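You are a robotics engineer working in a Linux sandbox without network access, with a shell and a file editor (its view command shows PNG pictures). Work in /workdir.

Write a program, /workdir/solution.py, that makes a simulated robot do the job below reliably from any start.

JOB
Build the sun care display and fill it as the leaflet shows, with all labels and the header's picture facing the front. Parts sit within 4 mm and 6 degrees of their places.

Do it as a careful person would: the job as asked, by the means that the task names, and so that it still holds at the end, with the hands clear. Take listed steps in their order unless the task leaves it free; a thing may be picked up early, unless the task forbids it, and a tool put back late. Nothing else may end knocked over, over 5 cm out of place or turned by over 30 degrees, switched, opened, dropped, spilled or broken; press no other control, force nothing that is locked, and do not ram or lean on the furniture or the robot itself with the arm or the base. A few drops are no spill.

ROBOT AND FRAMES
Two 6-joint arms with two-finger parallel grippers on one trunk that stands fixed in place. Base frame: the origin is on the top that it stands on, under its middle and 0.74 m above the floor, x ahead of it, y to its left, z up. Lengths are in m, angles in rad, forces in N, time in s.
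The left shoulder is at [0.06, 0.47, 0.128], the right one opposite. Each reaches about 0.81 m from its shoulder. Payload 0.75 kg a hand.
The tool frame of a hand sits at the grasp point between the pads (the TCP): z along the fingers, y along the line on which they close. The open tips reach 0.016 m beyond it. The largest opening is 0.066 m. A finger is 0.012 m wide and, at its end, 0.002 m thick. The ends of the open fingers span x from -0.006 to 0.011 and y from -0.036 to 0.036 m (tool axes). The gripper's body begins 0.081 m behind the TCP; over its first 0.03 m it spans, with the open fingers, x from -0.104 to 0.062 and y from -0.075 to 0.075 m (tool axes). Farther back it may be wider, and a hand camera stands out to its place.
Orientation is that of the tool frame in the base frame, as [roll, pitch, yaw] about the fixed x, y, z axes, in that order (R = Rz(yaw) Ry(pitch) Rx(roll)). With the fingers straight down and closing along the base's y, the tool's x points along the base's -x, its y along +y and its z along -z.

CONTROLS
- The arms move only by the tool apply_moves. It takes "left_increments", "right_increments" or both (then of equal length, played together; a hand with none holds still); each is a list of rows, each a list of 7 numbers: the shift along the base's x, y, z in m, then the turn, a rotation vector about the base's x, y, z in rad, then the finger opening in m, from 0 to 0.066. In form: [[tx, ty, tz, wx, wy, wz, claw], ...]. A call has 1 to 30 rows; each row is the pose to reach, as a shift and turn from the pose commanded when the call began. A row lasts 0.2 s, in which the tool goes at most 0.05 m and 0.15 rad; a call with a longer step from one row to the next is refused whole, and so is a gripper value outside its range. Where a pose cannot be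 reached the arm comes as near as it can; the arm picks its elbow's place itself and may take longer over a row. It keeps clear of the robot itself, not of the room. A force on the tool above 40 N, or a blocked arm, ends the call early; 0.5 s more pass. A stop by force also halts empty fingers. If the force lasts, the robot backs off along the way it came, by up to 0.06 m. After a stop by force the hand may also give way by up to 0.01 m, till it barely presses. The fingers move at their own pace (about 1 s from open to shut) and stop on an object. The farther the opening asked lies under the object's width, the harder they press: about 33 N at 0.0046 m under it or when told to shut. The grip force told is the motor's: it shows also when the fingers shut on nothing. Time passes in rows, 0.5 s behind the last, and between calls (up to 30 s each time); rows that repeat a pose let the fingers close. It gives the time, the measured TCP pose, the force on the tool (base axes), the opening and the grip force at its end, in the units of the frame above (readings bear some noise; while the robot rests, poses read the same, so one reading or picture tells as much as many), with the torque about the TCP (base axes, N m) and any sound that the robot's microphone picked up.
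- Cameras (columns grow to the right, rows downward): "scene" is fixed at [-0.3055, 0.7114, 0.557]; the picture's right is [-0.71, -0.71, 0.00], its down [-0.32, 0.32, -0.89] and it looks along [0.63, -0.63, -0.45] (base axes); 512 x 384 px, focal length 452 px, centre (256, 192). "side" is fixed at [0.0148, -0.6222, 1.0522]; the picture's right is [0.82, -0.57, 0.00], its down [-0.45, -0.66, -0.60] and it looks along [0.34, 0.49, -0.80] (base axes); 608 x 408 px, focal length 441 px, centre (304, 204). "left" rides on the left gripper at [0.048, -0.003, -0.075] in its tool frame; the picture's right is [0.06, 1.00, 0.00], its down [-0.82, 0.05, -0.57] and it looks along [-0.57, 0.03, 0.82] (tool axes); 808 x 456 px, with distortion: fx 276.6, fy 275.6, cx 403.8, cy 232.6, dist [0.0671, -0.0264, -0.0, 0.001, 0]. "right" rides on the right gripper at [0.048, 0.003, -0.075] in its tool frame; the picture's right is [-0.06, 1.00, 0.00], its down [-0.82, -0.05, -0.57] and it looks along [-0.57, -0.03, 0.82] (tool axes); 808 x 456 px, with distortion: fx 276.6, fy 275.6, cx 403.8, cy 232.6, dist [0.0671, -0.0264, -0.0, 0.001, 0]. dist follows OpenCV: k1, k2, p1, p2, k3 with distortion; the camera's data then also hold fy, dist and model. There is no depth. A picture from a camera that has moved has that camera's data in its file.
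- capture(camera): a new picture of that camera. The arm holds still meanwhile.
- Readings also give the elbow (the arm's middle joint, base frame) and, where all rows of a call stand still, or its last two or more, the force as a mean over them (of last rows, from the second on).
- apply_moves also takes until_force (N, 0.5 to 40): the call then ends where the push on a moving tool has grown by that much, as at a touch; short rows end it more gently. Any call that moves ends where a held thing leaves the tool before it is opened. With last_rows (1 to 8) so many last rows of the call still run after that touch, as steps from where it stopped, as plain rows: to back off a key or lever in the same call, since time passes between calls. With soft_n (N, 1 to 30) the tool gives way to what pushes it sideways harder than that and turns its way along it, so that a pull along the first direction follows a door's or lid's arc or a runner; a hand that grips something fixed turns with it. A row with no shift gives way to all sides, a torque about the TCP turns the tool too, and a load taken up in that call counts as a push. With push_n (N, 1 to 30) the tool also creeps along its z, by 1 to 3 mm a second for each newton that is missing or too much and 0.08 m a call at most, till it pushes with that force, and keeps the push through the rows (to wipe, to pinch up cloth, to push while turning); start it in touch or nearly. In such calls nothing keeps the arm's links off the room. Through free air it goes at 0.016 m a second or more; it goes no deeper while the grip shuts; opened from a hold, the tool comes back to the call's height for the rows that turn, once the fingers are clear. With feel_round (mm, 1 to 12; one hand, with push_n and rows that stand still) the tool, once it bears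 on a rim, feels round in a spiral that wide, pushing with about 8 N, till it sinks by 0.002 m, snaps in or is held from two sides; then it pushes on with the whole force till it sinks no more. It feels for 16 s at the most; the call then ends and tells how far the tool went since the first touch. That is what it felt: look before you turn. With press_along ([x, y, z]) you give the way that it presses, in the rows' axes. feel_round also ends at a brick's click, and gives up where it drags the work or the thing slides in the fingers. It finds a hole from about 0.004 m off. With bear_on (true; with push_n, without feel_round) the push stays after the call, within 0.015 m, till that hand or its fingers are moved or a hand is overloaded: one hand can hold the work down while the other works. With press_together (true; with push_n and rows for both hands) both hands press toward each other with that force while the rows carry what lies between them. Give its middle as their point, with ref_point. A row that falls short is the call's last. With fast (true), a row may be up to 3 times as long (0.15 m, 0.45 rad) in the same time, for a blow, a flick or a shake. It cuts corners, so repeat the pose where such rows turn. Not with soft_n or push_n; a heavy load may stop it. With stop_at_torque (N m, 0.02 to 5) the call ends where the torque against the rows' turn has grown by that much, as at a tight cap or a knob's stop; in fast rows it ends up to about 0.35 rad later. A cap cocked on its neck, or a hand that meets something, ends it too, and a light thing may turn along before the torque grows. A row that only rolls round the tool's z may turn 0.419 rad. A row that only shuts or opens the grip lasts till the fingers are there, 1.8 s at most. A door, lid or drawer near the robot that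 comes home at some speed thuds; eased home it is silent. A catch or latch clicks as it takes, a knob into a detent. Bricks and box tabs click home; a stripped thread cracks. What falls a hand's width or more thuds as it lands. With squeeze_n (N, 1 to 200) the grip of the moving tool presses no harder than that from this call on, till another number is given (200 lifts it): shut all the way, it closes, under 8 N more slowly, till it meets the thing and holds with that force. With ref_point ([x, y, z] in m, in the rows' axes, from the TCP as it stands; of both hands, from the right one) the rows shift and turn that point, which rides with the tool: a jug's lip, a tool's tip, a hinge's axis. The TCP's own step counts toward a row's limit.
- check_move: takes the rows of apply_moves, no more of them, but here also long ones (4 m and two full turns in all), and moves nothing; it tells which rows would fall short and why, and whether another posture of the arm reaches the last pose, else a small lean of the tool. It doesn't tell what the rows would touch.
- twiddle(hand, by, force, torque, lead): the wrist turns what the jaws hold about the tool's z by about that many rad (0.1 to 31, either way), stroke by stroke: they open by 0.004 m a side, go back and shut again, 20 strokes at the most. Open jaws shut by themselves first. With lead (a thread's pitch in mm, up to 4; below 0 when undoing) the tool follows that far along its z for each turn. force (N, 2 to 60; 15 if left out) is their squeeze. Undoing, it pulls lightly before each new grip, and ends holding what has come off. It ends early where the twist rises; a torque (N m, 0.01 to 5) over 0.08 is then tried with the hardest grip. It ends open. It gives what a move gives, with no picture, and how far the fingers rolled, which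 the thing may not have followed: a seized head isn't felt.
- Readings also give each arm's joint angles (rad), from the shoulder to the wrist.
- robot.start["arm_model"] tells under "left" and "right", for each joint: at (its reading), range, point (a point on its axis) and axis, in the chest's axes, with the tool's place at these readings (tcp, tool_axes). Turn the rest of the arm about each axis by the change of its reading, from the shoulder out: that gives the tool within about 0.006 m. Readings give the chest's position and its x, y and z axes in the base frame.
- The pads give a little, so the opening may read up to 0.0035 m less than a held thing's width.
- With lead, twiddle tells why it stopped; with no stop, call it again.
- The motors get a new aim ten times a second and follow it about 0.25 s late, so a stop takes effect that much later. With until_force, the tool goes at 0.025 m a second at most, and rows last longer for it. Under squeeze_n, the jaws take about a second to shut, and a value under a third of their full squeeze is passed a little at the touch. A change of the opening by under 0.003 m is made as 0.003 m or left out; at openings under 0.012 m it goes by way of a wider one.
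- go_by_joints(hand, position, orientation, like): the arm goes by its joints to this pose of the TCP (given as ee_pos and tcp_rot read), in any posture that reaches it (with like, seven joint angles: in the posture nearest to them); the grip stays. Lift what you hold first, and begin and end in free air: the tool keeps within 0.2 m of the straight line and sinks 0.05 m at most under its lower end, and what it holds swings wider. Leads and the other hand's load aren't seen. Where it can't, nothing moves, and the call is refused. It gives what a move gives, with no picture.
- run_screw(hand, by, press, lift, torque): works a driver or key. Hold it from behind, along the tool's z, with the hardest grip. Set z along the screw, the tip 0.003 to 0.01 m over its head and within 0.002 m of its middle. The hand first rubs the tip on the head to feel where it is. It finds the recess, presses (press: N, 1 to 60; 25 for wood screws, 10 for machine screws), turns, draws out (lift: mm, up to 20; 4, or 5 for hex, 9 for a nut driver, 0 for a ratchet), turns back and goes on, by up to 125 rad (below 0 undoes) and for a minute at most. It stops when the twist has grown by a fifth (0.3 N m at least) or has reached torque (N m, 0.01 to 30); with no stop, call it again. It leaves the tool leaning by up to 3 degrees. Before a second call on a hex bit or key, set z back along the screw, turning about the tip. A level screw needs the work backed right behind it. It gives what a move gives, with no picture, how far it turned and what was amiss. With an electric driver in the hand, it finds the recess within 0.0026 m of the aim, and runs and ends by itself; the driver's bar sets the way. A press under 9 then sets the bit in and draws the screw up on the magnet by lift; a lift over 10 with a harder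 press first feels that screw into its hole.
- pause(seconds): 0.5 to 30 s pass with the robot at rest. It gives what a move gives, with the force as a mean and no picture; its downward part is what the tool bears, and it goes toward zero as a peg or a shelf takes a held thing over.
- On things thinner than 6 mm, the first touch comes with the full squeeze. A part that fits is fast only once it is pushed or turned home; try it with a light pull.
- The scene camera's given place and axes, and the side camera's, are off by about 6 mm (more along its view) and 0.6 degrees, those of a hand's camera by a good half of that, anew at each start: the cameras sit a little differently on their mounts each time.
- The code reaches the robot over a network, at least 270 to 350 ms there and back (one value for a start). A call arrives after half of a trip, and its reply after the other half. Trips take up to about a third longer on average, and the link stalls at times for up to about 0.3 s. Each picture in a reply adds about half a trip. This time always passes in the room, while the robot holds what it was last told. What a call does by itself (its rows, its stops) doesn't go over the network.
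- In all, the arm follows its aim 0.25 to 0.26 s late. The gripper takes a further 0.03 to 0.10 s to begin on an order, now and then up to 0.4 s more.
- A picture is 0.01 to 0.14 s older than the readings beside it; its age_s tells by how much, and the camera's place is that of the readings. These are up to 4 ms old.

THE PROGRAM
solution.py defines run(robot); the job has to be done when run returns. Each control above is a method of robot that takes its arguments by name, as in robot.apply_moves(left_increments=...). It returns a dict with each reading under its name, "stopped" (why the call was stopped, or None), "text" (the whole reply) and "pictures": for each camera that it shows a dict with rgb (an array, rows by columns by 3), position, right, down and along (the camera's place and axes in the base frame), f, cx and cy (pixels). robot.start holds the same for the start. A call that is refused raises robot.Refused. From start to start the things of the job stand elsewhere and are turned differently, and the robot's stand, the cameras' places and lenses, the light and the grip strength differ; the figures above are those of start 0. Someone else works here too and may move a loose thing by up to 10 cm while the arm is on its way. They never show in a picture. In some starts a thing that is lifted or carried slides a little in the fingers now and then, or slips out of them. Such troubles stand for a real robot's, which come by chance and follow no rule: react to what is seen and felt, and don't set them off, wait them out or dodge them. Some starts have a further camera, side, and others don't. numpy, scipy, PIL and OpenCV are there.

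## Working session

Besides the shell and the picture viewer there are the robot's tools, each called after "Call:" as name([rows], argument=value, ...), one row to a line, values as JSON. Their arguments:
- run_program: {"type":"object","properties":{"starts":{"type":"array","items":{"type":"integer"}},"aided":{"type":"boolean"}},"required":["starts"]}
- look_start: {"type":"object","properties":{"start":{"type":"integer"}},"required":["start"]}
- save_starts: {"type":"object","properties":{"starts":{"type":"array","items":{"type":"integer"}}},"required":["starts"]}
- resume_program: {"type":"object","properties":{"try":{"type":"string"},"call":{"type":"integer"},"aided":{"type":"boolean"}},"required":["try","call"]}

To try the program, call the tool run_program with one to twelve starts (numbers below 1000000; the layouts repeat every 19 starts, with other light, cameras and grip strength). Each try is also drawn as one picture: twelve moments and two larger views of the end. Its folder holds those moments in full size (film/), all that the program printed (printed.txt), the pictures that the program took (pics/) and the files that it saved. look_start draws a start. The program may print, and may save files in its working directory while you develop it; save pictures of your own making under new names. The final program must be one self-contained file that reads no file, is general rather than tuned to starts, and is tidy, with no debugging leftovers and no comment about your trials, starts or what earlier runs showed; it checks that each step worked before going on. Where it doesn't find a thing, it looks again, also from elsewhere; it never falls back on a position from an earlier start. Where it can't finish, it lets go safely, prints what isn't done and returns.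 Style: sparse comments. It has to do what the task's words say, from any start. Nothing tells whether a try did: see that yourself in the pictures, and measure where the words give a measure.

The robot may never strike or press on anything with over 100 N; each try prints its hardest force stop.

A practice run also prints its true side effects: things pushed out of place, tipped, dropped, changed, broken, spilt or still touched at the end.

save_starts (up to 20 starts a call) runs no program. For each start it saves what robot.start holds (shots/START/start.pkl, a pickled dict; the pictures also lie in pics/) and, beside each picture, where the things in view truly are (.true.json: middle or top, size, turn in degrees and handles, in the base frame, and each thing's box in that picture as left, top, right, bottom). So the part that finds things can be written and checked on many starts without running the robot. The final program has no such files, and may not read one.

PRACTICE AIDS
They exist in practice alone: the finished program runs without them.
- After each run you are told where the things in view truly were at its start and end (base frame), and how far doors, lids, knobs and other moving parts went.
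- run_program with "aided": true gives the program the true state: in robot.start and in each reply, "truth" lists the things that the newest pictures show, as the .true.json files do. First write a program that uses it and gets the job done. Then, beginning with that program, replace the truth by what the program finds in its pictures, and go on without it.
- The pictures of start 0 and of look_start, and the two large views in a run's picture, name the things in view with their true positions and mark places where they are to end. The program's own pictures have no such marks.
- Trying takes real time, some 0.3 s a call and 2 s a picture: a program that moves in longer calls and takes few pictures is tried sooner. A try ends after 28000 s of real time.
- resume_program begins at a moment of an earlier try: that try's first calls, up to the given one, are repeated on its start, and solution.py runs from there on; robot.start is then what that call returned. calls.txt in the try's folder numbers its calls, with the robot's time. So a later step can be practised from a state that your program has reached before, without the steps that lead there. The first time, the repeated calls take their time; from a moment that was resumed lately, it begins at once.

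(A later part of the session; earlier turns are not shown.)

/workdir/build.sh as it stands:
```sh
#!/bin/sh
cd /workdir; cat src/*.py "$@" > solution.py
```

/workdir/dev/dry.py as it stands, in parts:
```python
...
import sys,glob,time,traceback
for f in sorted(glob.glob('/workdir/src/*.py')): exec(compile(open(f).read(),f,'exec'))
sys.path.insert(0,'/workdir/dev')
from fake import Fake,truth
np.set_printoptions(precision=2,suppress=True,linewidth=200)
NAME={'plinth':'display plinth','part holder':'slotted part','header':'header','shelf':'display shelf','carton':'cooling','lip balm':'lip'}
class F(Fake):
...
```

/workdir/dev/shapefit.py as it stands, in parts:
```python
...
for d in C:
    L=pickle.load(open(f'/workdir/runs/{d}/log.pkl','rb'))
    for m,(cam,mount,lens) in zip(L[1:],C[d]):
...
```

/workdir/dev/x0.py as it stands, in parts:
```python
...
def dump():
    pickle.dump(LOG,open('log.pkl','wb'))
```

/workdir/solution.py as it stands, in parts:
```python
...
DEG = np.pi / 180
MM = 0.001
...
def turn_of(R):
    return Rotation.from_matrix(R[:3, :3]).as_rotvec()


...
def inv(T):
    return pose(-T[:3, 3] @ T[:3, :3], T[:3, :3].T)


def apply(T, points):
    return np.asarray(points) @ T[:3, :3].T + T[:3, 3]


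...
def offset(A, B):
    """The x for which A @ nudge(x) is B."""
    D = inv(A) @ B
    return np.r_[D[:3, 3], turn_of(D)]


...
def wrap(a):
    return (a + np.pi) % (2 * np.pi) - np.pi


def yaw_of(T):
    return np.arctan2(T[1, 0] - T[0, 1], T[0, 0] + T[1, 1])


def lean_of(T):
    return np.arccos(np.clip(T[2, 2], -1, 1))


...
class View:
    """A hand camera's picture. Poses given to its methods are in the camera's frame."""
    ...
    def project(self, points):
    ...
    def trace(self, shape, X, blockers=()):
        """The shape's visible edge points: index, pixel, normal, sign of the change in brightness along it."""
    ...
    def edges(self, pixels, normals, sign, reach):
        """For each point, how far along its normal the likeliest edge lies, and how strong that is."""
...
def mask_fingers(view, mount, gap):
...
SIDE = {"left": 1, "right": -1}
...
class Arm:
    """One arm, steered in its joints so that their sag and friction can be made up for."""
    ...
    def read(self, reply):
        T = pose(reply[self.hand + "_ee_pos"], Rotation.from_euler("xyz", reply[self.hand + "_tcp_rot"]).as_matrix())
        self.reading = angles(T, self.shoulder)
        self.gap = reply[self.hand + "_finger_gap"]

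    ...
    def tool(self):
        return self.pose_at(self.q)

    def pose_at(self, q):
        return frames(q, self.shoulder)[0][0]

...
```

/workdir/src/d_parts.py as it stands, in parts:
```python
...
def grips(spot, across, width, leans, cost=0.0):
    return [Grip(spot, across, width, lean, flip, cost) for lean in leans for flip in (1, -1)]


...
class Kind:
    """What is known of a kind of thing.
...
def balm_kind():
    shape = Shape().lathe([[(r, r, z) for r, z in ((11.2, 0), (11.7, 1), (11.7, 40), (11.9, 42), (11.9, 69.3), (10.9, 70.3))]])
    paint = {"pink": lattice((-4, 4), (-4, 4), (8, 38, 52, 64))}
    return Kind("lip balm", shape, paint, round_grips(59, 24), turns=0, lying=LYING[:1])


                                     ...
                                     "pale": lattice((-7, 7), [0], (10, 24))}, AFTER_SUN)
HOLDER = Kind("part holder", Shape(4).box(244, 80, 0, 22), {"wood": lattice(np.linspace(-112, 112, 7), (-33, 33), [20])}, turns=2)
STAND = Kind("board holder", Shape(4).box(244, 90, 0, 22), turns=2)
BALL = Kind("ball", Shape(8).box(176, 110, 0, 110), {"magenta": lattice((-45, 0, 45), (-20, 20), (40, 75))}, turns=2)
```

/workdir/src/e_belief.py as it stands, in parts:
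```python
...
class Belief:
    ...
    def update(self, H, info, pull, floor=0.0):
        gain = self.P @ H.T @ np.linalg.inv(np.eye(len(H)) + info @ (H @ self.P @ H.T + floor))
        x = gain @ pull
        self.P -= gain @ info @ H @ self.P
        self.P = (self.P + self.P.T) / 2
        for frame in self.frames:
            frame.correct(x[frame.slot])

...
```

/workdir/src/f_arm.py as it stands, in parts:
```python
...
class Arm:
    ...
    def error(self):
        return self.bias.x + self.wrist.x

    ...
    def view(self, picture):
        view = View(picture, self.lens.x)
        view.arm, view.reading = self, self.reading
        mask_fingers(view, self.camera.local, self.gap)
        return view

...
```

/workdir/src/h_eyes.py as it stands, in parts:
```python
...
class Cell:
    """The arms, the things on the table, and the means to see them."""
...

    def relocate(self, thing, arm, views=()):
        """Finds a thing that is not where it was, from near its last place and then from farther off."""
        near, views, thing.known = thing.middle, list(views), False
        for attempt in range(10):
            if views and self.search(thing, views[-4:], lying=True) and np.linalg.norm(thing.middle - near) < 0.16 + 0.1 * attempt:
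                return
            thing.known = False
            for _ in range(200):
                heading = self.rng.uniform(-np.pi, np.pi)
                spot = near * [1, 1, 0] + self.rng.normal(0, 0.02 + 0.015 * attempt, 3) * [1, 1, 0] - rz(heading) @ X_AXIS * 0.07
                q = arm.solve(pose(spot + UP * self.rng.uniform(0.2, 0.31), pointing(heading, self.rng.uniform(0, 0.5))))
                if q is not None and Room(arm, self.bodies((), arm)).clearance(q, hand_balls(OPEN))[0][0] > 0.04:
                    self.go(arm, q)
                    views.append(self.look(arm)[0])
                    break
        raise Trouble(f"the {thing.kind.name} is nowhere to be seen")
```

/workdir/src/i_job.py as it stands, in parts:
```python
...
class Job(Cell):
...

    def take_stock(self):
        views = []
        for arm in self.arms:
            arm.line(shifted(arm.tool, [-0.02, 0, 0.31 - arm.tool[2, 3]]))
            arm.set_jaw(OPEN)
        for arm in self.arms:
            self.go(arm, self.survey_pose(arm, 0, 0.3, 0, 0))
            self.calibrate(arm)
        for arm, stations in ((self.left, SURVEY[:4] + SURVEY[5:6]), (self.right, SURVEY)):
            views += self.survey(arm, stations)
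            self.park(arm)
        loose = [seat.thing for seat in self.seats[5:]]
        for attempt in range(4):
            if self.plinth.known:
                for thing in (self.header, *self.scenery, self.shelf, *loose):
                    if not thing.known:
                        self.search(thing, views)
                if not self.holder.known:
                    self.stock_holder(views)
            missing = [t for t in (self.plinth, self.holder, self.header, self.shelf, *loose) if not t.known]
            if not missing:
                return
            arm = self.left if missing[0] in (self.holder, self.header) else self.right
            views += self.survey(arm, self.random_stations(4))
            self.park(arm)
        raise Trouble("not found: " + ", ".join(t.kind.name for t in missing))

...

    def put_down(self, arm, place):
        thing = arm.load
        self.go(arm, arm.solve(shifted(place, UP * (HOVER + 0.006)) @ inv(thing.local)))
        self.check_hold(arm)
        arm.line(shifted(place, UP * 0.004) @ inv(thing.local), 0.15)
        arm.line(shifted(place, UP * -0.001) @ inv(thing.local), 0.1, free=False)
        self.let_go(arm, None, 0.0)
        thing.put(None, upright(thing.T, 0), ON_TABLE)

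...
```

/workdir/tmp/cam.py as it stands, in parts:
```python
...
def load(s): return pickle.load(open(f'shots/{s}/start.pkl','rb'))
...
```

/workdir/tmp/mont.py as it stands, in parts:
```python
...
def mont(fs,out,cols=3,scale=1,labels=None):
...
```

View /workdir/tmp/a.png

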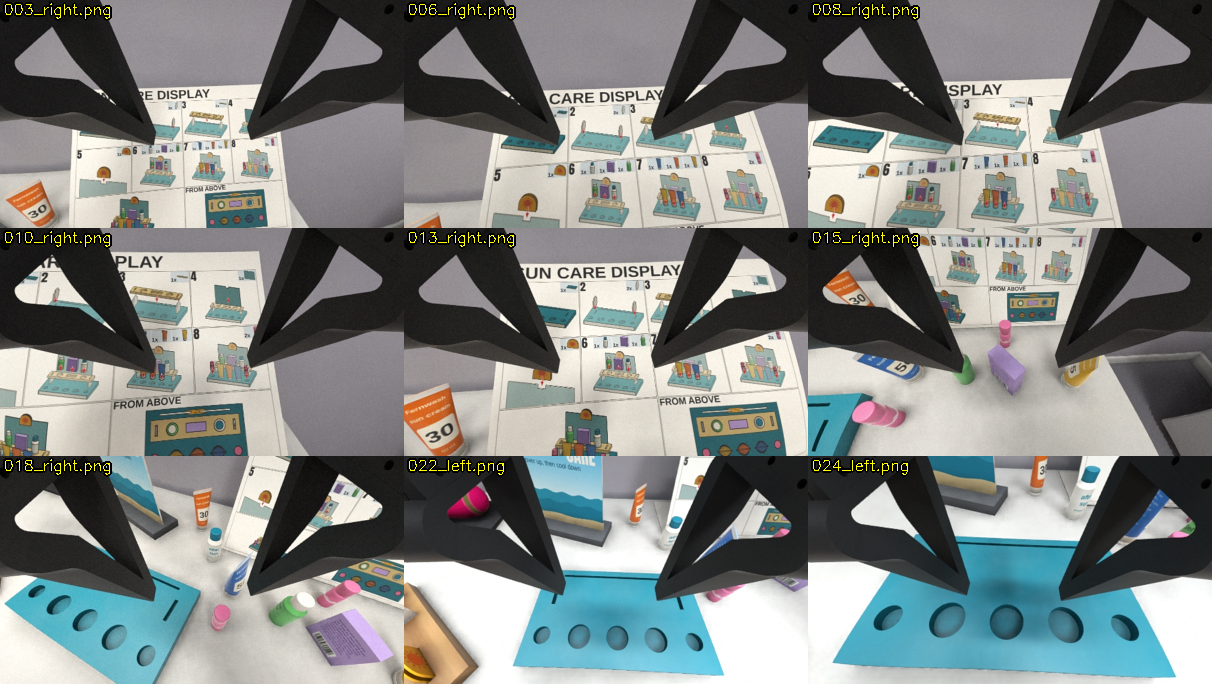

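```bash
cd /workdir && head -12 runs/007_start8/calls.txt | cut -c1-200; ls runs/007_start8/pics | head -12; cat dev/collect.py | head -70; df -h /workdir | tail -1; du -sh runs; python3 - <<'E'
import pickle
S=pickle.load(open('/workdir/shots/8/start.pkl','rb'))
print(S.keys()); print({k:(v if k!='rgb' else v.shape) for k,v in S['pictures']['left'].items()})
E
```

```text
1 1.1 s go_by_joints
2 3.4 s apply_moves
3 6.6 s apply_moves
4 7.8 s go_by_joints
5 10.0 s apply_moves
6 13.4 s apply_moves
7 17.9 s apply_moves
8 18.2 s capture
9 21.4 s apply_moves
10 21.7 s capture
11 25.1 s apply_moves
12 25.4 s capture
000_left.json
000_left.png
000_right.json
000_right.png
000_scene.json
000_scene.png
000_side.json
000_side.png
010_left.json
010_left.png
013_left.json
013_left.png
import pickle,time
LOG=[];MOV=[]
class Spy:
    def __init__(s,r): s.r=r;s.start=r.start;s.Refused=r.Refused
    def __getattr__(s,n):
        def f(**k):
            m=getattr(s.r,n)(**k);s.last=m
            extra=[l for l in m['text'].split('\n') if not l.startswith(('left_','right_','t:','chest','taken')) and 'allow a turn' not in l]
            if extra and n!='check_move': print(n,extra)
            return m
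        return f
def run(robot):
    R=Spy(robot);LOG.append(dict(robot.start))
    tr=robot.start['truth'];get=lambda n:[np.array(t['centre']) for t in tr if t['name'].startswith(n)]
    arms={h:Arm(R,h) for h in SIDE};c=get('display plinth')[0]
    def go(a,T,lift=.2):
        q=a.solve(T)
        if q is None: return False
        path=[]
        for U in(a.tool,T):
            u=a.solve(shifted(U,[0,0,max(0,lift-U[2,3])]))
            if u is not None: path.append(u)
        a.follow(path+[q]);MOV.append((a.hand,'far',q,a.q,a.aim,a.way));return True
    def snap(a,tag):
        v=a.look();m=dict(R.last);m.update(tag=tag,gap=a.gap,reading=a.reading);LOG.append(m)
    def around(a,p,tag,azs,d=.1,z=.15,lean=0):
        for az in azs:
            T=pose([p[0]-d*np.cos(az*DEG),p[1]-d*np.sin(az*DEG),z],pointing(az*DEG,lean*DEG))
            w=apply(T,[[-.11,0,-.1],[0,0,0],[0,0,-.1]])
            if w[:,0].max()>c[0]+.17 and w[:,1].max()>c[1]-.12 or w[:,0].max()>c[0]+.27 or np.hypot(w[:,0],w[:,1]).min()<.16: continue
            if go(a,T): snap(a,tag)
    park=lambda a:a.follow([[.2*a.side,-.3,1.5,0,1.9,0]])
    for a in arms.values():
        v=View(robot.start['pictures'][a.hand]);a.mount=inv(v.find(finger_edges(a.gap),inv(a.mount),spread(3.5,.3)).X)
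        a.line(shifted(a.tool,[-.02,.04*a.side,.05]));park(a)
    L,Rr=arms['left'],arms['right']
    for a in (L,Rr):
        for az,ln,dy in((-10,15,.06),(-50,0,.08),(-90,30,.16)):
            if go(a,pose([c[0]-.09*np.cos(az*DEG),c[1]+dy*a.side,.17],pointing(az*DEG*a.side,ln*DEG))): snap(a,'plinth')
        for k in range(6):
            T=shifted(a.tool,np.random.default_rng(k).normal(0,.002,3));a.line(T,.3);MOV.append((a.hand,'step',a.solve(T),a.q,a.aim,a.way))
        for dz in(-.02,-.02,.02,.02):
            T=shifted(a.tool,[0,0,dz]);a.line(T,.15);MOV.append((a.hand,'line',a.solve(T),a.q,a.aim,a.way))
        if a is L:
            s=get('shelf support');s=max(s,key=lambda p:p[1])
            around(L,s,'support',(-135,-90,-45,0),.07,.07,20)
            around(L,get('sun topper')[0],'topper',(-90,-45,0,45),.06,.095,15)
            hd=get('header')[0]
            for p,az,ln in(([hd[0]-.17,hd[1]+.03,.2],0,35),([hd[0]-.12,hd[1]+.06,.24],-20,45),([hd[0]-.1,hd[1]+.2,.22],-60,30)):
                if go(L,pose(p,pointing(az*DEG,ln*DEG))): snap(L,'header')
            go(L,pose([.3,.25,.25],pointing(0,0)));park(L)
    around(Rr,get('display shelf')[0],'shelf',(0,45,90),.06,.15)
    for n in('yellow','orange','blue','green','white','cooling','lip'):
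        for p in get(n): around(Rr,p,n,(-70,20,110),.075,.145,5)
    go(Rr,pose([.28,-.12,.25],pointing(90*DEG,45*DEG)))
    for az in(0,-90,90):
        if go(L,pose([.28,.1,.2],pointing(az*DEG,0))): snap(Rr,'hand');LOG[-1]['other']=L.reading
    for y in np.arange(-.2,.01,.05):
        print(y,end=' ')
        for z in(.1,.2,.3):
          for x in(.16,.08,0):
            T=pose([x,y,z],pointing(90*DEG,0));S=Rr.pose_at(Rr.aim);M=pose([.25,-.3,.3],pointing(90*DEG,0))
            if z!=.2 and x!=.08: continue
            t=R.check_move(right_increments=[[*map(float,U[:3,3]-S[:3,3]),*map(float,turn_of(U@inv(S))),.066] for U in(M,pose([x,-.3,z],M[:3,:3]),T)])['text']
            print((x,z),t.split('short by')[1][:8] if 'short by' in t else 'ok',end=' ')
        print()
    pickle.dump(LOG,open('log.pkl','wb'));pickle.dump(MOV,open('mov.pkl','wb'))
/dev/vda        252G  1.9G   80G   3% /
357M	runs
dict_keys(['stopped', 'text', 't', 'left_ee_pos', 'left_tcp_rot', 'left_contact_force', 'left_moment', 'left_finger_gap', 'left_grip_force', 'left_joint angles', 'left_elbow', 'right_ee_pos', 'right_tcp_rot', 'right_contact_force', 'right_moment', 'right_finger_gap', 'right_grip_force', 'right_joint angles', 'right_elbow', 'chest position', 'chest axes', 'pictures', 'arm_model'])
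{'position': array([0.2705, 0.1528, 0.3174]), 'right': array([-0.0606,  0.998 ,  0.012 ]), 'down': array([0.8219, 0.0432, 0.5681]), 'along': array([ 0.5665,  0.0442, -0.8229]), 'f': 276.6, 'cx': 403.8, 'cy': 232.6, 'fy': 275.6, 'dist': array([ 0.0671, -0.0264, -0.    ,  0.001 ,  0.    ]), 'model': 'radial', 'age_s': 0.036, 'rgb': (456, 808, 3)}
```

```bash
cd /workdir && cat > dev/tail.py <<'E'


# ================= development only
import pickle as _pk, time as _time, traceback as _tb, os as _os, json as _json
_CFG = _json.load(open('/workdir/tmp/cfg.json')) if _os.path.exists('/workdir/tmp/cfg.json') else {}
_NAME = {'plinth': 'display plinth', 'part holder': 'slotted part', 'board holder': 'slotted board', 'shelf': 'display shelf', 'carton': 'cooling',
         'lip balm': 'lip', 'support': 'shelf support', 'topper': 'sun topper'}
class _D:
    rec = []; fits = []; out = None; t = 0; calls = 0; pics = 0; truth = []; job = None; depth = 0; last = {}
def _f(x, d=1): return '[' + ' '.join(f'{v:.{d}f}' for v in np.ravel(x)) + ']'
def note(*a):
    _D.out.write(f'{_D.calls:4d} {_D.t:6.1f} ' + ' ' * _D.depth + ' '.join(map(str, a)) + '\n'); _D.out.flush()
class _Spy:
    def __init__(s, r): s.r = r; s.start = r.start; s.Refused = r.Refused; _D.truth = r.start.get('truth', [])
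    def __getattr__(s, n):
        def f(**k):
            try: m = getattr(s.r, n)(**k)
            except s.Refused as e:
                _D.rec.append((n, k, str(e))); _D.calls += 1; note('REFUSED', n, e); raise
            _D.calls += 1; _D.t = m.get('t', _D.t) or _D.t; _D.truth = m.get('truth') or _D.truth; _D.pics += n == 'capture'
            if 'left_ee_pos' in m: _D.last = m
            c = dict(m); c['pictures'] = {h: {a: b for a, b in p.items() if a != 'rgb'} for h, p in (m.get('pictures') or {}).items()}
            _D.rec.append((n, k, c))
            extra = [l for l in m['text'].split('\n') if l.strip() and not l.startswith(('left_', 'right_', 't:', 'chest', 'taken')) and 'allow a turn' not in l]
            if extra and n != 'capture': note('TEXT', n, ' / '.join(extra)[:300])
            return m
        return f
def _terr(thing):
    k = thing.kind; c = [t for t in _D.truth if t['name'].startswith(_NAME.get(k.name, k.name.split()[0]))]
    if not c or not thing.known: return ''
    m = thing.middle; t = min(c, key=lambda t: np.linalg.norm(m - t['centre']))
    dy = wrap((yaw_of(thing.T) - (t['yaw'] + 90 * (k is SUPPORT)) * DEG) * (k.turns or 0)) / (k.turns or 1) / DEG
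    return f"err{_f((m - t['centre']) / MM)} {dy:.1f}d lean {lean_of(thing.T) / DEG:.1f}/{t['tilt']}"
def _spy(cls, name, before=None, after=None):
    if not hasattr(cls, name): return
    old = getattr(cls, name)
    def new(s, *a, **k):
        if before: note(before(s, *a, **k)); _D.depth += 1
        try: o = old(s, *a, **k)
        except Trouble as e:
            if not hasattr(e, 'told'): e.told = 1; note('TROUBLE', e, '/'.join(f.name for f in _tb.extract_tb(e.__traceback__) if f.name != 'new'))
            raise
        finally: _D.depth -= bool(before)
        if after:
            t = after(s, o, *a, **k)
            if t: note(t)
        return o
    setattr(cls, name, new)
def _nm(x):
    if isinstance(x, Arm): return x.hand[0].upper()
    if isinstance(x, Thing): return x.kind.name
    if isinstance(x, Seat): return x.thing.kind.name
    return str(x) if isinstance(x, (int, float, np.integer, str)) else ''
_oldview = Arm.view
def _view(s, p): v = _oldview(s, p); v.n = _D.pics; v.mount = s.camera.local; v.gap = s.gap; v.lens = s.lens.x; return v
Arm.view = _view
_oldfind = View.find
def _find(s, shape, X, doubt, bl=()):
    f = _oldfind(s, shape, X, doubt, bl); _D.fit = f; _D.X = X; return f
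View.find = _find
_oldfit = Cell.fit
def _fit(s, view, kind, X, *a, **k):
    _D.fit = None; o = _oldfit(s, view, kind, X, *a, **k); f = _D.fit
    _D.fits.append(dict(n=view.n, hand=view.arm.hand, kind=kind.name, exp=X, X=f.X if f else None, ok=bool(o), lens=view.lens, mount=view.mount, gap=view.gap, share=f.share if f else 0))
    _D.said = (f'n{f.count} s{f.share:.2f} u{f.surprise:.1f} d{_f(offset(X, f.X) / [MM, MM, MM, DEG, DEG, DEG])}' if f else '')
    return o
Cell.fit = _fit
_spy(Cell, 'track', None, lambda s, o, v, t, *a, **k: f"#{v.n}{_nm(v.arm)} {_nm(t)} {o} {_D.said} {_terr(t)}{'' if t.faced else ' unfaced'}")
_spy(Job, 'search', None, lambda s, o, t, *a, **k: f"search {_nm(t)} {o} {_f(t.middle / MM, 0)} {_terr(t)}")
for _n in ('install', 'inspect', 'pick', 'insert', 'put_down', 'let_go', 'relocate', 'take_stock', 'park', 'recover', 'verify', 'stage', 'press'):
    _spy(Job, _n, lambda s, *a, _n=_n, **k: _n.upper() + ' ' + ' '.join(map(_nm, a)))
def _plan(s, o, seat, *a, **k):
    G = seat.thing.kind.grips[o[1]]
    return f"plan {_nm(o[0])} w{seat.thing.kind.widths[o[1]] / MM:.0f} spot{_f(apply(G, PAD) / MM, 0)} z{_f(G[:3, 2], 2)} x{_f(G[:3, 0], 2)} {'STAGE ' + _f(o[3][:2, 3] / MM, 0) if o[2] is None else ''}"
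_spy(Job, 'plan', None, _plan)
_spy(Job, 'seated', None, lambda s, o, seat: f"seated {_nm(seat)} {o} {_f(seat.error() / [MM, MM, MM, DEG, DEG, DEG])}")
_spy(Arm, 'line', None, lambda s, o, T, *a, **k: f"line {_nm(s)} {_f(T[:3, 3] / MM)} miss{_f((s.tool[:3, 3] - T[:3, 3]) / MM)}{_f(turn_of(s.tool @ inv(T)) / DEG)} F{_f(_D.last[s.hand + '_contact_force'], 0)} gap {s.gap / MM:.1f} {o or ''}")
_spy(Arm, 'set_jaw', None, lambda s, o, j, **k: f"jaw {_nm(s)} {j / MM:.1f} -> {s.gap / MM:.1f} {_D.last[s.hand + '_grip_force']}N {o or ''}")
_spy(Cell, 'go', None, lambda s, o, arm, q, *a, **k: f"go {_nm(arm)} {_f(arm.tool[:3, 3] / MM, 0)} q{_f(q, 2)} miss{_f((arm.tool[:3, 3] - arm.pose_at(q)[:3, 3]) / MM)}")
_KINDS = {k.name: k for v in list(globals().values()) for k in (v if isinstance(v, list) else [v]) if isinstance(k, Kind)}
class _P(_pk.Pickler):
    def persistent_id(s, o):
        if isinstance(o, _Spy): return 'robot', 0
        if isinstance(o, Kind): return 'kind', o.name
        if isinstance(o, type) and globals().get(o.__name__) is o and o.__module__ == Kind.__module__: return 'class', o.__name__
def _load(path, robot):
    class U(_pk.Unpickler):
        def persistent_load(s, p): return robot if p[0] == 'robot' else _KINDS[p[1]] if p[0] == 'kind' else globals()[p[1]]
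    return U(open(path, 'rb')).load()
def _save(job, tag):
    keep = [a.sample for a in job.arms]
    for a in job.arms:
        a.sample = v = object.__new__(View); v.__dict__.update({k: x for k, x in keep[job.arms.index(a)].__dict__.items() if k not in ('rgb', 'image', 'light', 'ridges', 'hsv', 'paints')})
    with open(f'ck_{_D.calls}.pkl', 'wb') as f: _P(f).dump((job, _D.calls, _D.pics))
    for a, v in zip(job.arms, keep): a.sample = v
    note('CHECKPOINT', tag)
class _Stop(BaseException): pass
_oldinstall = Job.install
def _install(s, seat, *a, **k):
    if not _D.depth and not _CFG.get('nock'): _save(s, _nm(seat))
    if s.seats.index(seat) >= _CFG.get('upto', 99): raise _Stop
    return _oldinstall(s, seat, *a, **k)
Job.install = _install
_oldinit, _oldrun = Job.__init__, run
def _init(s, robot):
    if robot.start.get('t', 0) > 0.5 or 'arm_model' not in robot.start:
        job, _D.calls, _D.pics = _load(_CFG['resume'], robot); _D.first = _D.pics
        s.__dict__.update(job.__dict__); s.take_stock = lambda: None
    else: _oldinit(s, robot)
    _D.job = s
Job.__init__ = _init
def run(robot):
    _D.out = open('log.txt', 'w'); _D.first = 0; t0 = _time.process_time()
    start = dict(robot.start); start['pictures'] = {h: p for h, p in start.get('pictures', {}).items() if h in SIDE}
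    try: _oldrun(_Spy(robot))
    except _Stop: pass
    except Exception as e:
        note(_tb.format_exc()); print('CRASH', repr(e)[:200], '/'.join(f'{f.name}' for f in _tb.extract_tb(e.__traceback__) if f.name != 'new'))
    for t in _D.job.things: note('END', _nm(t), _f(t.middle / MM), _terr(t))
    print(f'calls {_D.calls} pics {_D.pics} t {_D.t:.0f} cpu {_time.process_time() - t0:.0f} done {len(_D.job.done)}')
    if not _CFG.get('norec'): _pk.dump(dict(start=start, rec=_D.rec, fits=_D.fits, first=_D.first), open('rec.pkl', 'wb'))
E
cat > dev/lib.py <<'E'
import sys,glob,os,pickle,time,json
os.environ['OMP_NUM_THREADS']=os.environ['OPENBLAS_NUM_THREADS']='1'
for f in sorted(glob.glob('/workdir/src/*.py')): exec(compile(open(f).read(),f,'exec'))
sys.path[:0]=['/workdir/tmp','/workdir/dev']
from mont import mont
np.set_printoptions(precision=2,suppress=True,linewidth=200)
KINDS={k.name:k for v in list(globals().values()) for k in (v if isinstance(v,list) else [v]) if isinstance(k,Kind)}
class Rec:
    def __init__(s,d):
        s.d=d=d if d.startswith('/') else glob.glob(f'/workdir/runs/{d}')[0];s.__dict__.update(pickle.load(open(d+'/rec.pkl','rb')))
        s.caps=[r for r in s.rec if r[0]=='capture']
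        s.files=[f for f in sorted(glob.glob(d+'/pics/*.png'),key=lambda f:int(os.path.basename(f).split('_')[0]))][-len(s.caps):]
    def picture(s,n):
        k=n-s.first-1;h=s.caps[k][1]['camera'];assert h in s.files[k]
        return dict(s.caps[k][2]['pictures'][h],rgb=cv2.imread(s.files[k])[:,:,::-1].copy())
class Diverged(BaseException): pass
class Replay:
    class Refused(Exception): pass
    def __init__(s,rec,k=0,n=None): s.R=rec;s.start=rec.start;s.k=k;s.n=rec.first if n is None else n
    def __getattr__(s,name):
        def f(**kw):
            if s.k>=len(s.R.rec) or s.R.rec[s.k][0]!=name: raise Diverged(f'{s.k} {name}')
            m=s.R.rec[s.k][2];s.k+=1
            if isinstance(m,str): raise s.Refused(m)
            if name=='capture': s.n+=1;m=dict(m,pictures={kw['camera']:s.R.picture(s.n)})
            return m
        return f
def overlay(R,n,z=1.0,kinds=None,crop=None,size=400,marks=True):
    p=R.picture(n);fs=[f for f in R.fits if f['n']==n and (not kinds or any(f['kind'].startswith(k) for k in kinds))]
    v=View(p,fs[0]['lens'] if fs else np.zeros(3))
    if fs: mask_fingers(v,fs[0]['mount'],fs[0]['gap'])
    if crop and fs:
        f=fs[-1];X=f['X'] if f['X'] is not None else f['exp'];sh=KINDS[f['kind']].shape
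        c=apply(X,sh.middle*[1,1,crop[1]]);px=v.project(c);h=crop[0]*MM*277/c[2];z=size/2/h;o=px+h;W=H=size
    else: o=v.size-1.;W,H=(v.size*z).astype(int)
    im=cv2.warpAffine(v.rgb[:,:,::-1].copy(),np.array([[-1/z,0,o[0]],[0,-1/z,o[1]]]),(W,H),flags=cv2.INTER_CUBIC|cv2.WARP_INVERSE_MAP)
    for f in fs if marks else ():
        sh=KINDS[f['kind']].shape
        for X,fitted in([(f['X'],1)] if f['ok'] else [(f['exp'],0),(f['X'],1)]):
            if X is None: continue
            i,px,nn,sg=v.trace(sh,X)
            if not len(i): continue
            g,st=v.edges(px,nn,sg,1.5)
            for a,ok in zip((o-px)*z,(st>3.5)&(abs(g)<.9)): cv2.circle(im,tuple(int(round(x*8)) for x in a),6,((0,255,0) if ok else (0,0,255)) if fitted else (255,0,255),-1,cv2.LINE_AA,3)
    return im
E
cat > dev/ov.py <<'E'
"""ov.py run cols zoom|cR[,zshare] n... [kind...]"""
exec(open('/workdir/dev/lib.py').read())
a=sys.argv[1:];R=Rec(a[0]);ns=[];kinds=[];marks=True
for x in a[3:]:
    if x=='raw': marks=False
    elif x[0].isdigit(): ns+=list(range(int(x.split('-')[0]),int(x.split('-')[-1])+1))
    else: kinds.append(x)
crop=(list(map(float,a[2][1:].split(',')))+[1])[:2] if a[2][0]=='c' else None
mont([overlay(R,n,1 if crop else float(a[2]),kinds,crop,marks=marks) for n in ns],'/workdir/tmp/a.png',int(a[1]),1,[str(n) for n in ns])
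E
cat tmp/mont.py; echo '{"upto":1}' > tmp/cfg.json; ./build.sh dev/tail.py; python3 -c "exec(open('solution.py').read())"
```

```text
import cv2,numpy as np,sys
def mont(fs,out,cols=3,scale=1,labels=None):
    ims=[cv2.imread(f) if isinstance(f,str) else f for f in fs]
    ims=[cv2.resize(i,None,fx=scale,fy=scale,interpolation=cv2.INTER_AREA if scale<1 else cv2.INTER_CUBIC) for i in ims]
    h=max(i.shape[0] for i in ims);w=max(i.shape[1] for i in ims)
    rows=(len(ims)+cols-1)//cols
    M=np.zeros((rows*h,cols*w,3),np.uint8)
    for k,i in enumerate(ims):
        y,x=k//cols*h,k%cols*w
        M[y:y+i.shape[0],x:x+i.shape[1]]=i
        l=labels[k] if labels else (fs[k][-28:] if isinstance(fs[k],str) else str(k))
        cv2.putText(M,str(l),(x+3,y+14),0,.5,(0,0,0),3);cv2.putText(M,str(l),(x+3,y+14),0,.5,(0,255,255),1)
    cv2.imwrite(out,M)
if __name__=='__main__':
    mont(sys.argv[4:],sys.argv[1],int(sys.argv[2]),float(sys.argv[3]))
```

Call:
run_program(starts=[4,8], aided=true)

```text
start 4: the program ran to its end; ended at 200 s after 89 calls; force stops 0; side effects: none; picture: runs/009_start4/film.png
truly, at the start (base frame, m): shelf support middle [0.213, 0.512, 0.044], turned -75.0 degrees; shelf support middle [0.229, 0.454, 0.044], turned -75.0 degrees; display shelf middle [0.282, -0.343, 0.007], turned -91.0 degrees; header board middle [0.615, 0.17, 0.108], turned -71.0 degrees; sun topper middle [0.253, 0.362, 0.04], turned -75.0 degrees; yellow tester tube middle [0.175, -0.31, 0.056], turned -151.0 degrees; orange tester tube middle [0.4, -0.137, 0.056], turned 50.0 degrees; blue tester tube middle [0.208, -0.123, 0.056], turned -52.0 degrees; green tester bottle middle [0.503, -0.242, 0.044], turned 134.0 degrees; white tester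 bottle middle [0.427, -0.382, 0.044], turned 96.0 degrees; cooling mask carton middle [0.434, -0.314, 0.041], turned 164.0 degrees; lip balm stick middle [0.486, -0.385, 0.035], turned 139.0 degrees; lip balm stick middle [0.437, -0.22, 0.035], turned 163.0 degrees; display plinth middle [0.335, 0.08, 0.013], turned -90.0 degrees; slotted board holder middle [0.618, 0.172, 0.011], turned -71.0 degrees; slotted part holder middle [0.237, 0.425, 0.011], turned -75.0 degrees
truly, at the end (base frame, m): shelf support middle [0.363, -0.038, 0.048], turned 91.0 degrees; shelf support middle [0.229, 0.454, 0.044], turned -75.0 degrees; display shelf middle [0.282, -0.343, 0.007], turned -91.0 degrees; header board middle [0.615, 0.17, 0.108], turned -71.0 degrees; sun topper middle [0.253, 0.362, 0.04], turned -75.0 degrees; yellow tester tube middle [0.175, -0.31, 0.056], turned -151.0 degrees; orange tester tube middle [0.4, -0.137, 0.056], turned 50.0 degrees; blue tester tube middle [0.208, -0.123, 0.056], turned -52.0 degrees; green tester bottle middle [0.503, -0.242, 0.044], turned 134.0 degrees; white tester bottle middle [0.427, -0.382, 0.044], turned 96.0 degrees; cooling mask carton middle [0.434, -0.314, 0.041], turned 164.0 degrees; lip balm stick middle [0.486, -0.385, 0.035], turned 139.0 degrees; lip balm stick middle [0.437, -0.22, 0.035], turned 163.0 degrees; display plinth middle [0.335, 0.08, 0.013], turned -90.0 degrees; slotted board holder middle [0.618, 0.172, 0.011], turned -71.0 degrees; leaflet middle [0.664, -0.27, 0.133], turned -90.0 degrees
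calls 89 pics 37 t 198 cpu 46 done 1

start 8: the program ran to its end; ended at 178 s after 76 calls; force stops 0; side effects: none; picture: runs/009_start8/film.png
truly, at the start (base frame, m): shelf support middle [0.326, 0.433, 0.044], turned -89.0 degrees; shelf support middle [0.326, 0.373, 0.044], turned -89.0 degrees; display shelf middle [0.193, -0.322, 0.007], turned 94.0 degrees; header board middle [0.557, 0.137, 0.108], turned -88.0 degrees; sun topper middle [0.327, 0.278, 0.04], turned -89.0 degrees; yellow tester tube middle [0.346, -0.477, 0.056], turned 166.0 degrees; orange tester tube middle [0.479, -0.093, 0.056], turned 68.0 degrees; blue tester tube middle [0.492, -0.286, 0.056], turned 63.0 degrees; green tester bottle middle [0.331, -0.246, 0.044], turned -149.0 degrees; white tester bottle middle [0.422, -0.334, 0.044], turned 2.0 degrees; cooling mask carton middle [0.426, -0.558, 0.041], turned -128.0 degrees; lip balm stick middle [0.498, -0.404, 0.035], turned 171.0 degrees; lip balm stick middle [0.571, -0.051, 0.035], turned 76.0 degrees; display plinth middle [0.335, -0.02, 0.013], turned -90.0 degrees; slotted part holder middle [0.326, 0.343, 0.011], turned -89.0 degrees; slotted board holder middle [0.561, 0.137, 0.011], turned -88.0 degrees
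truly, at the end (base frame, m): shelf support middle [0.363, -0.138, 0.048], turned -90.0 degrees; shelf support middle [0.326, 0.373, 0.044], turned -89.0 degrees; display shelf middle [0.193, -0.322, 0.007], turned 94.0 degrees; header board middle [0.557, 0.137, 0.108], turned -88.0 degrees; sun topper middle [0.327, 0.278, 0.04], turned -89.0 degrees; yellow tester tube middle [0.346, -0.477, 0.056], turned 166.0 degrees; orange tester tube middle [0.479, -0.093, 0.056], turned 68.0 degrees; blue tester tube middle [0.492, -0.286, 0.056], turned 63.0 degrees; green tester bottle middle [0.331, -0.246, 0.044], turned -149.0 degrees; white tester bottle middle [0.422, -0.334, 0.044], turned 2.0 degrees; cooling mask carton middle [0.426, -0.558, 0.041], turned -128.0 degrees; lip balm stick middle [0.498, -0.404, 0.035], turned 171.0 degrees; lip balm stick middle [0.571, -0.051, 0.035], turned 76.0 degrees; display plinth middle [0.335, -0.02, 0.013], turned -90.0 degrees; slotted board holder middle [0.561, 0.137, 0.011], turned -88.0 degrees; leaflet middle [0.652, -0.383, 0.133], turned -90.0 degrees
calls 76 pics 29 t 177 cpu 47 done 1
```

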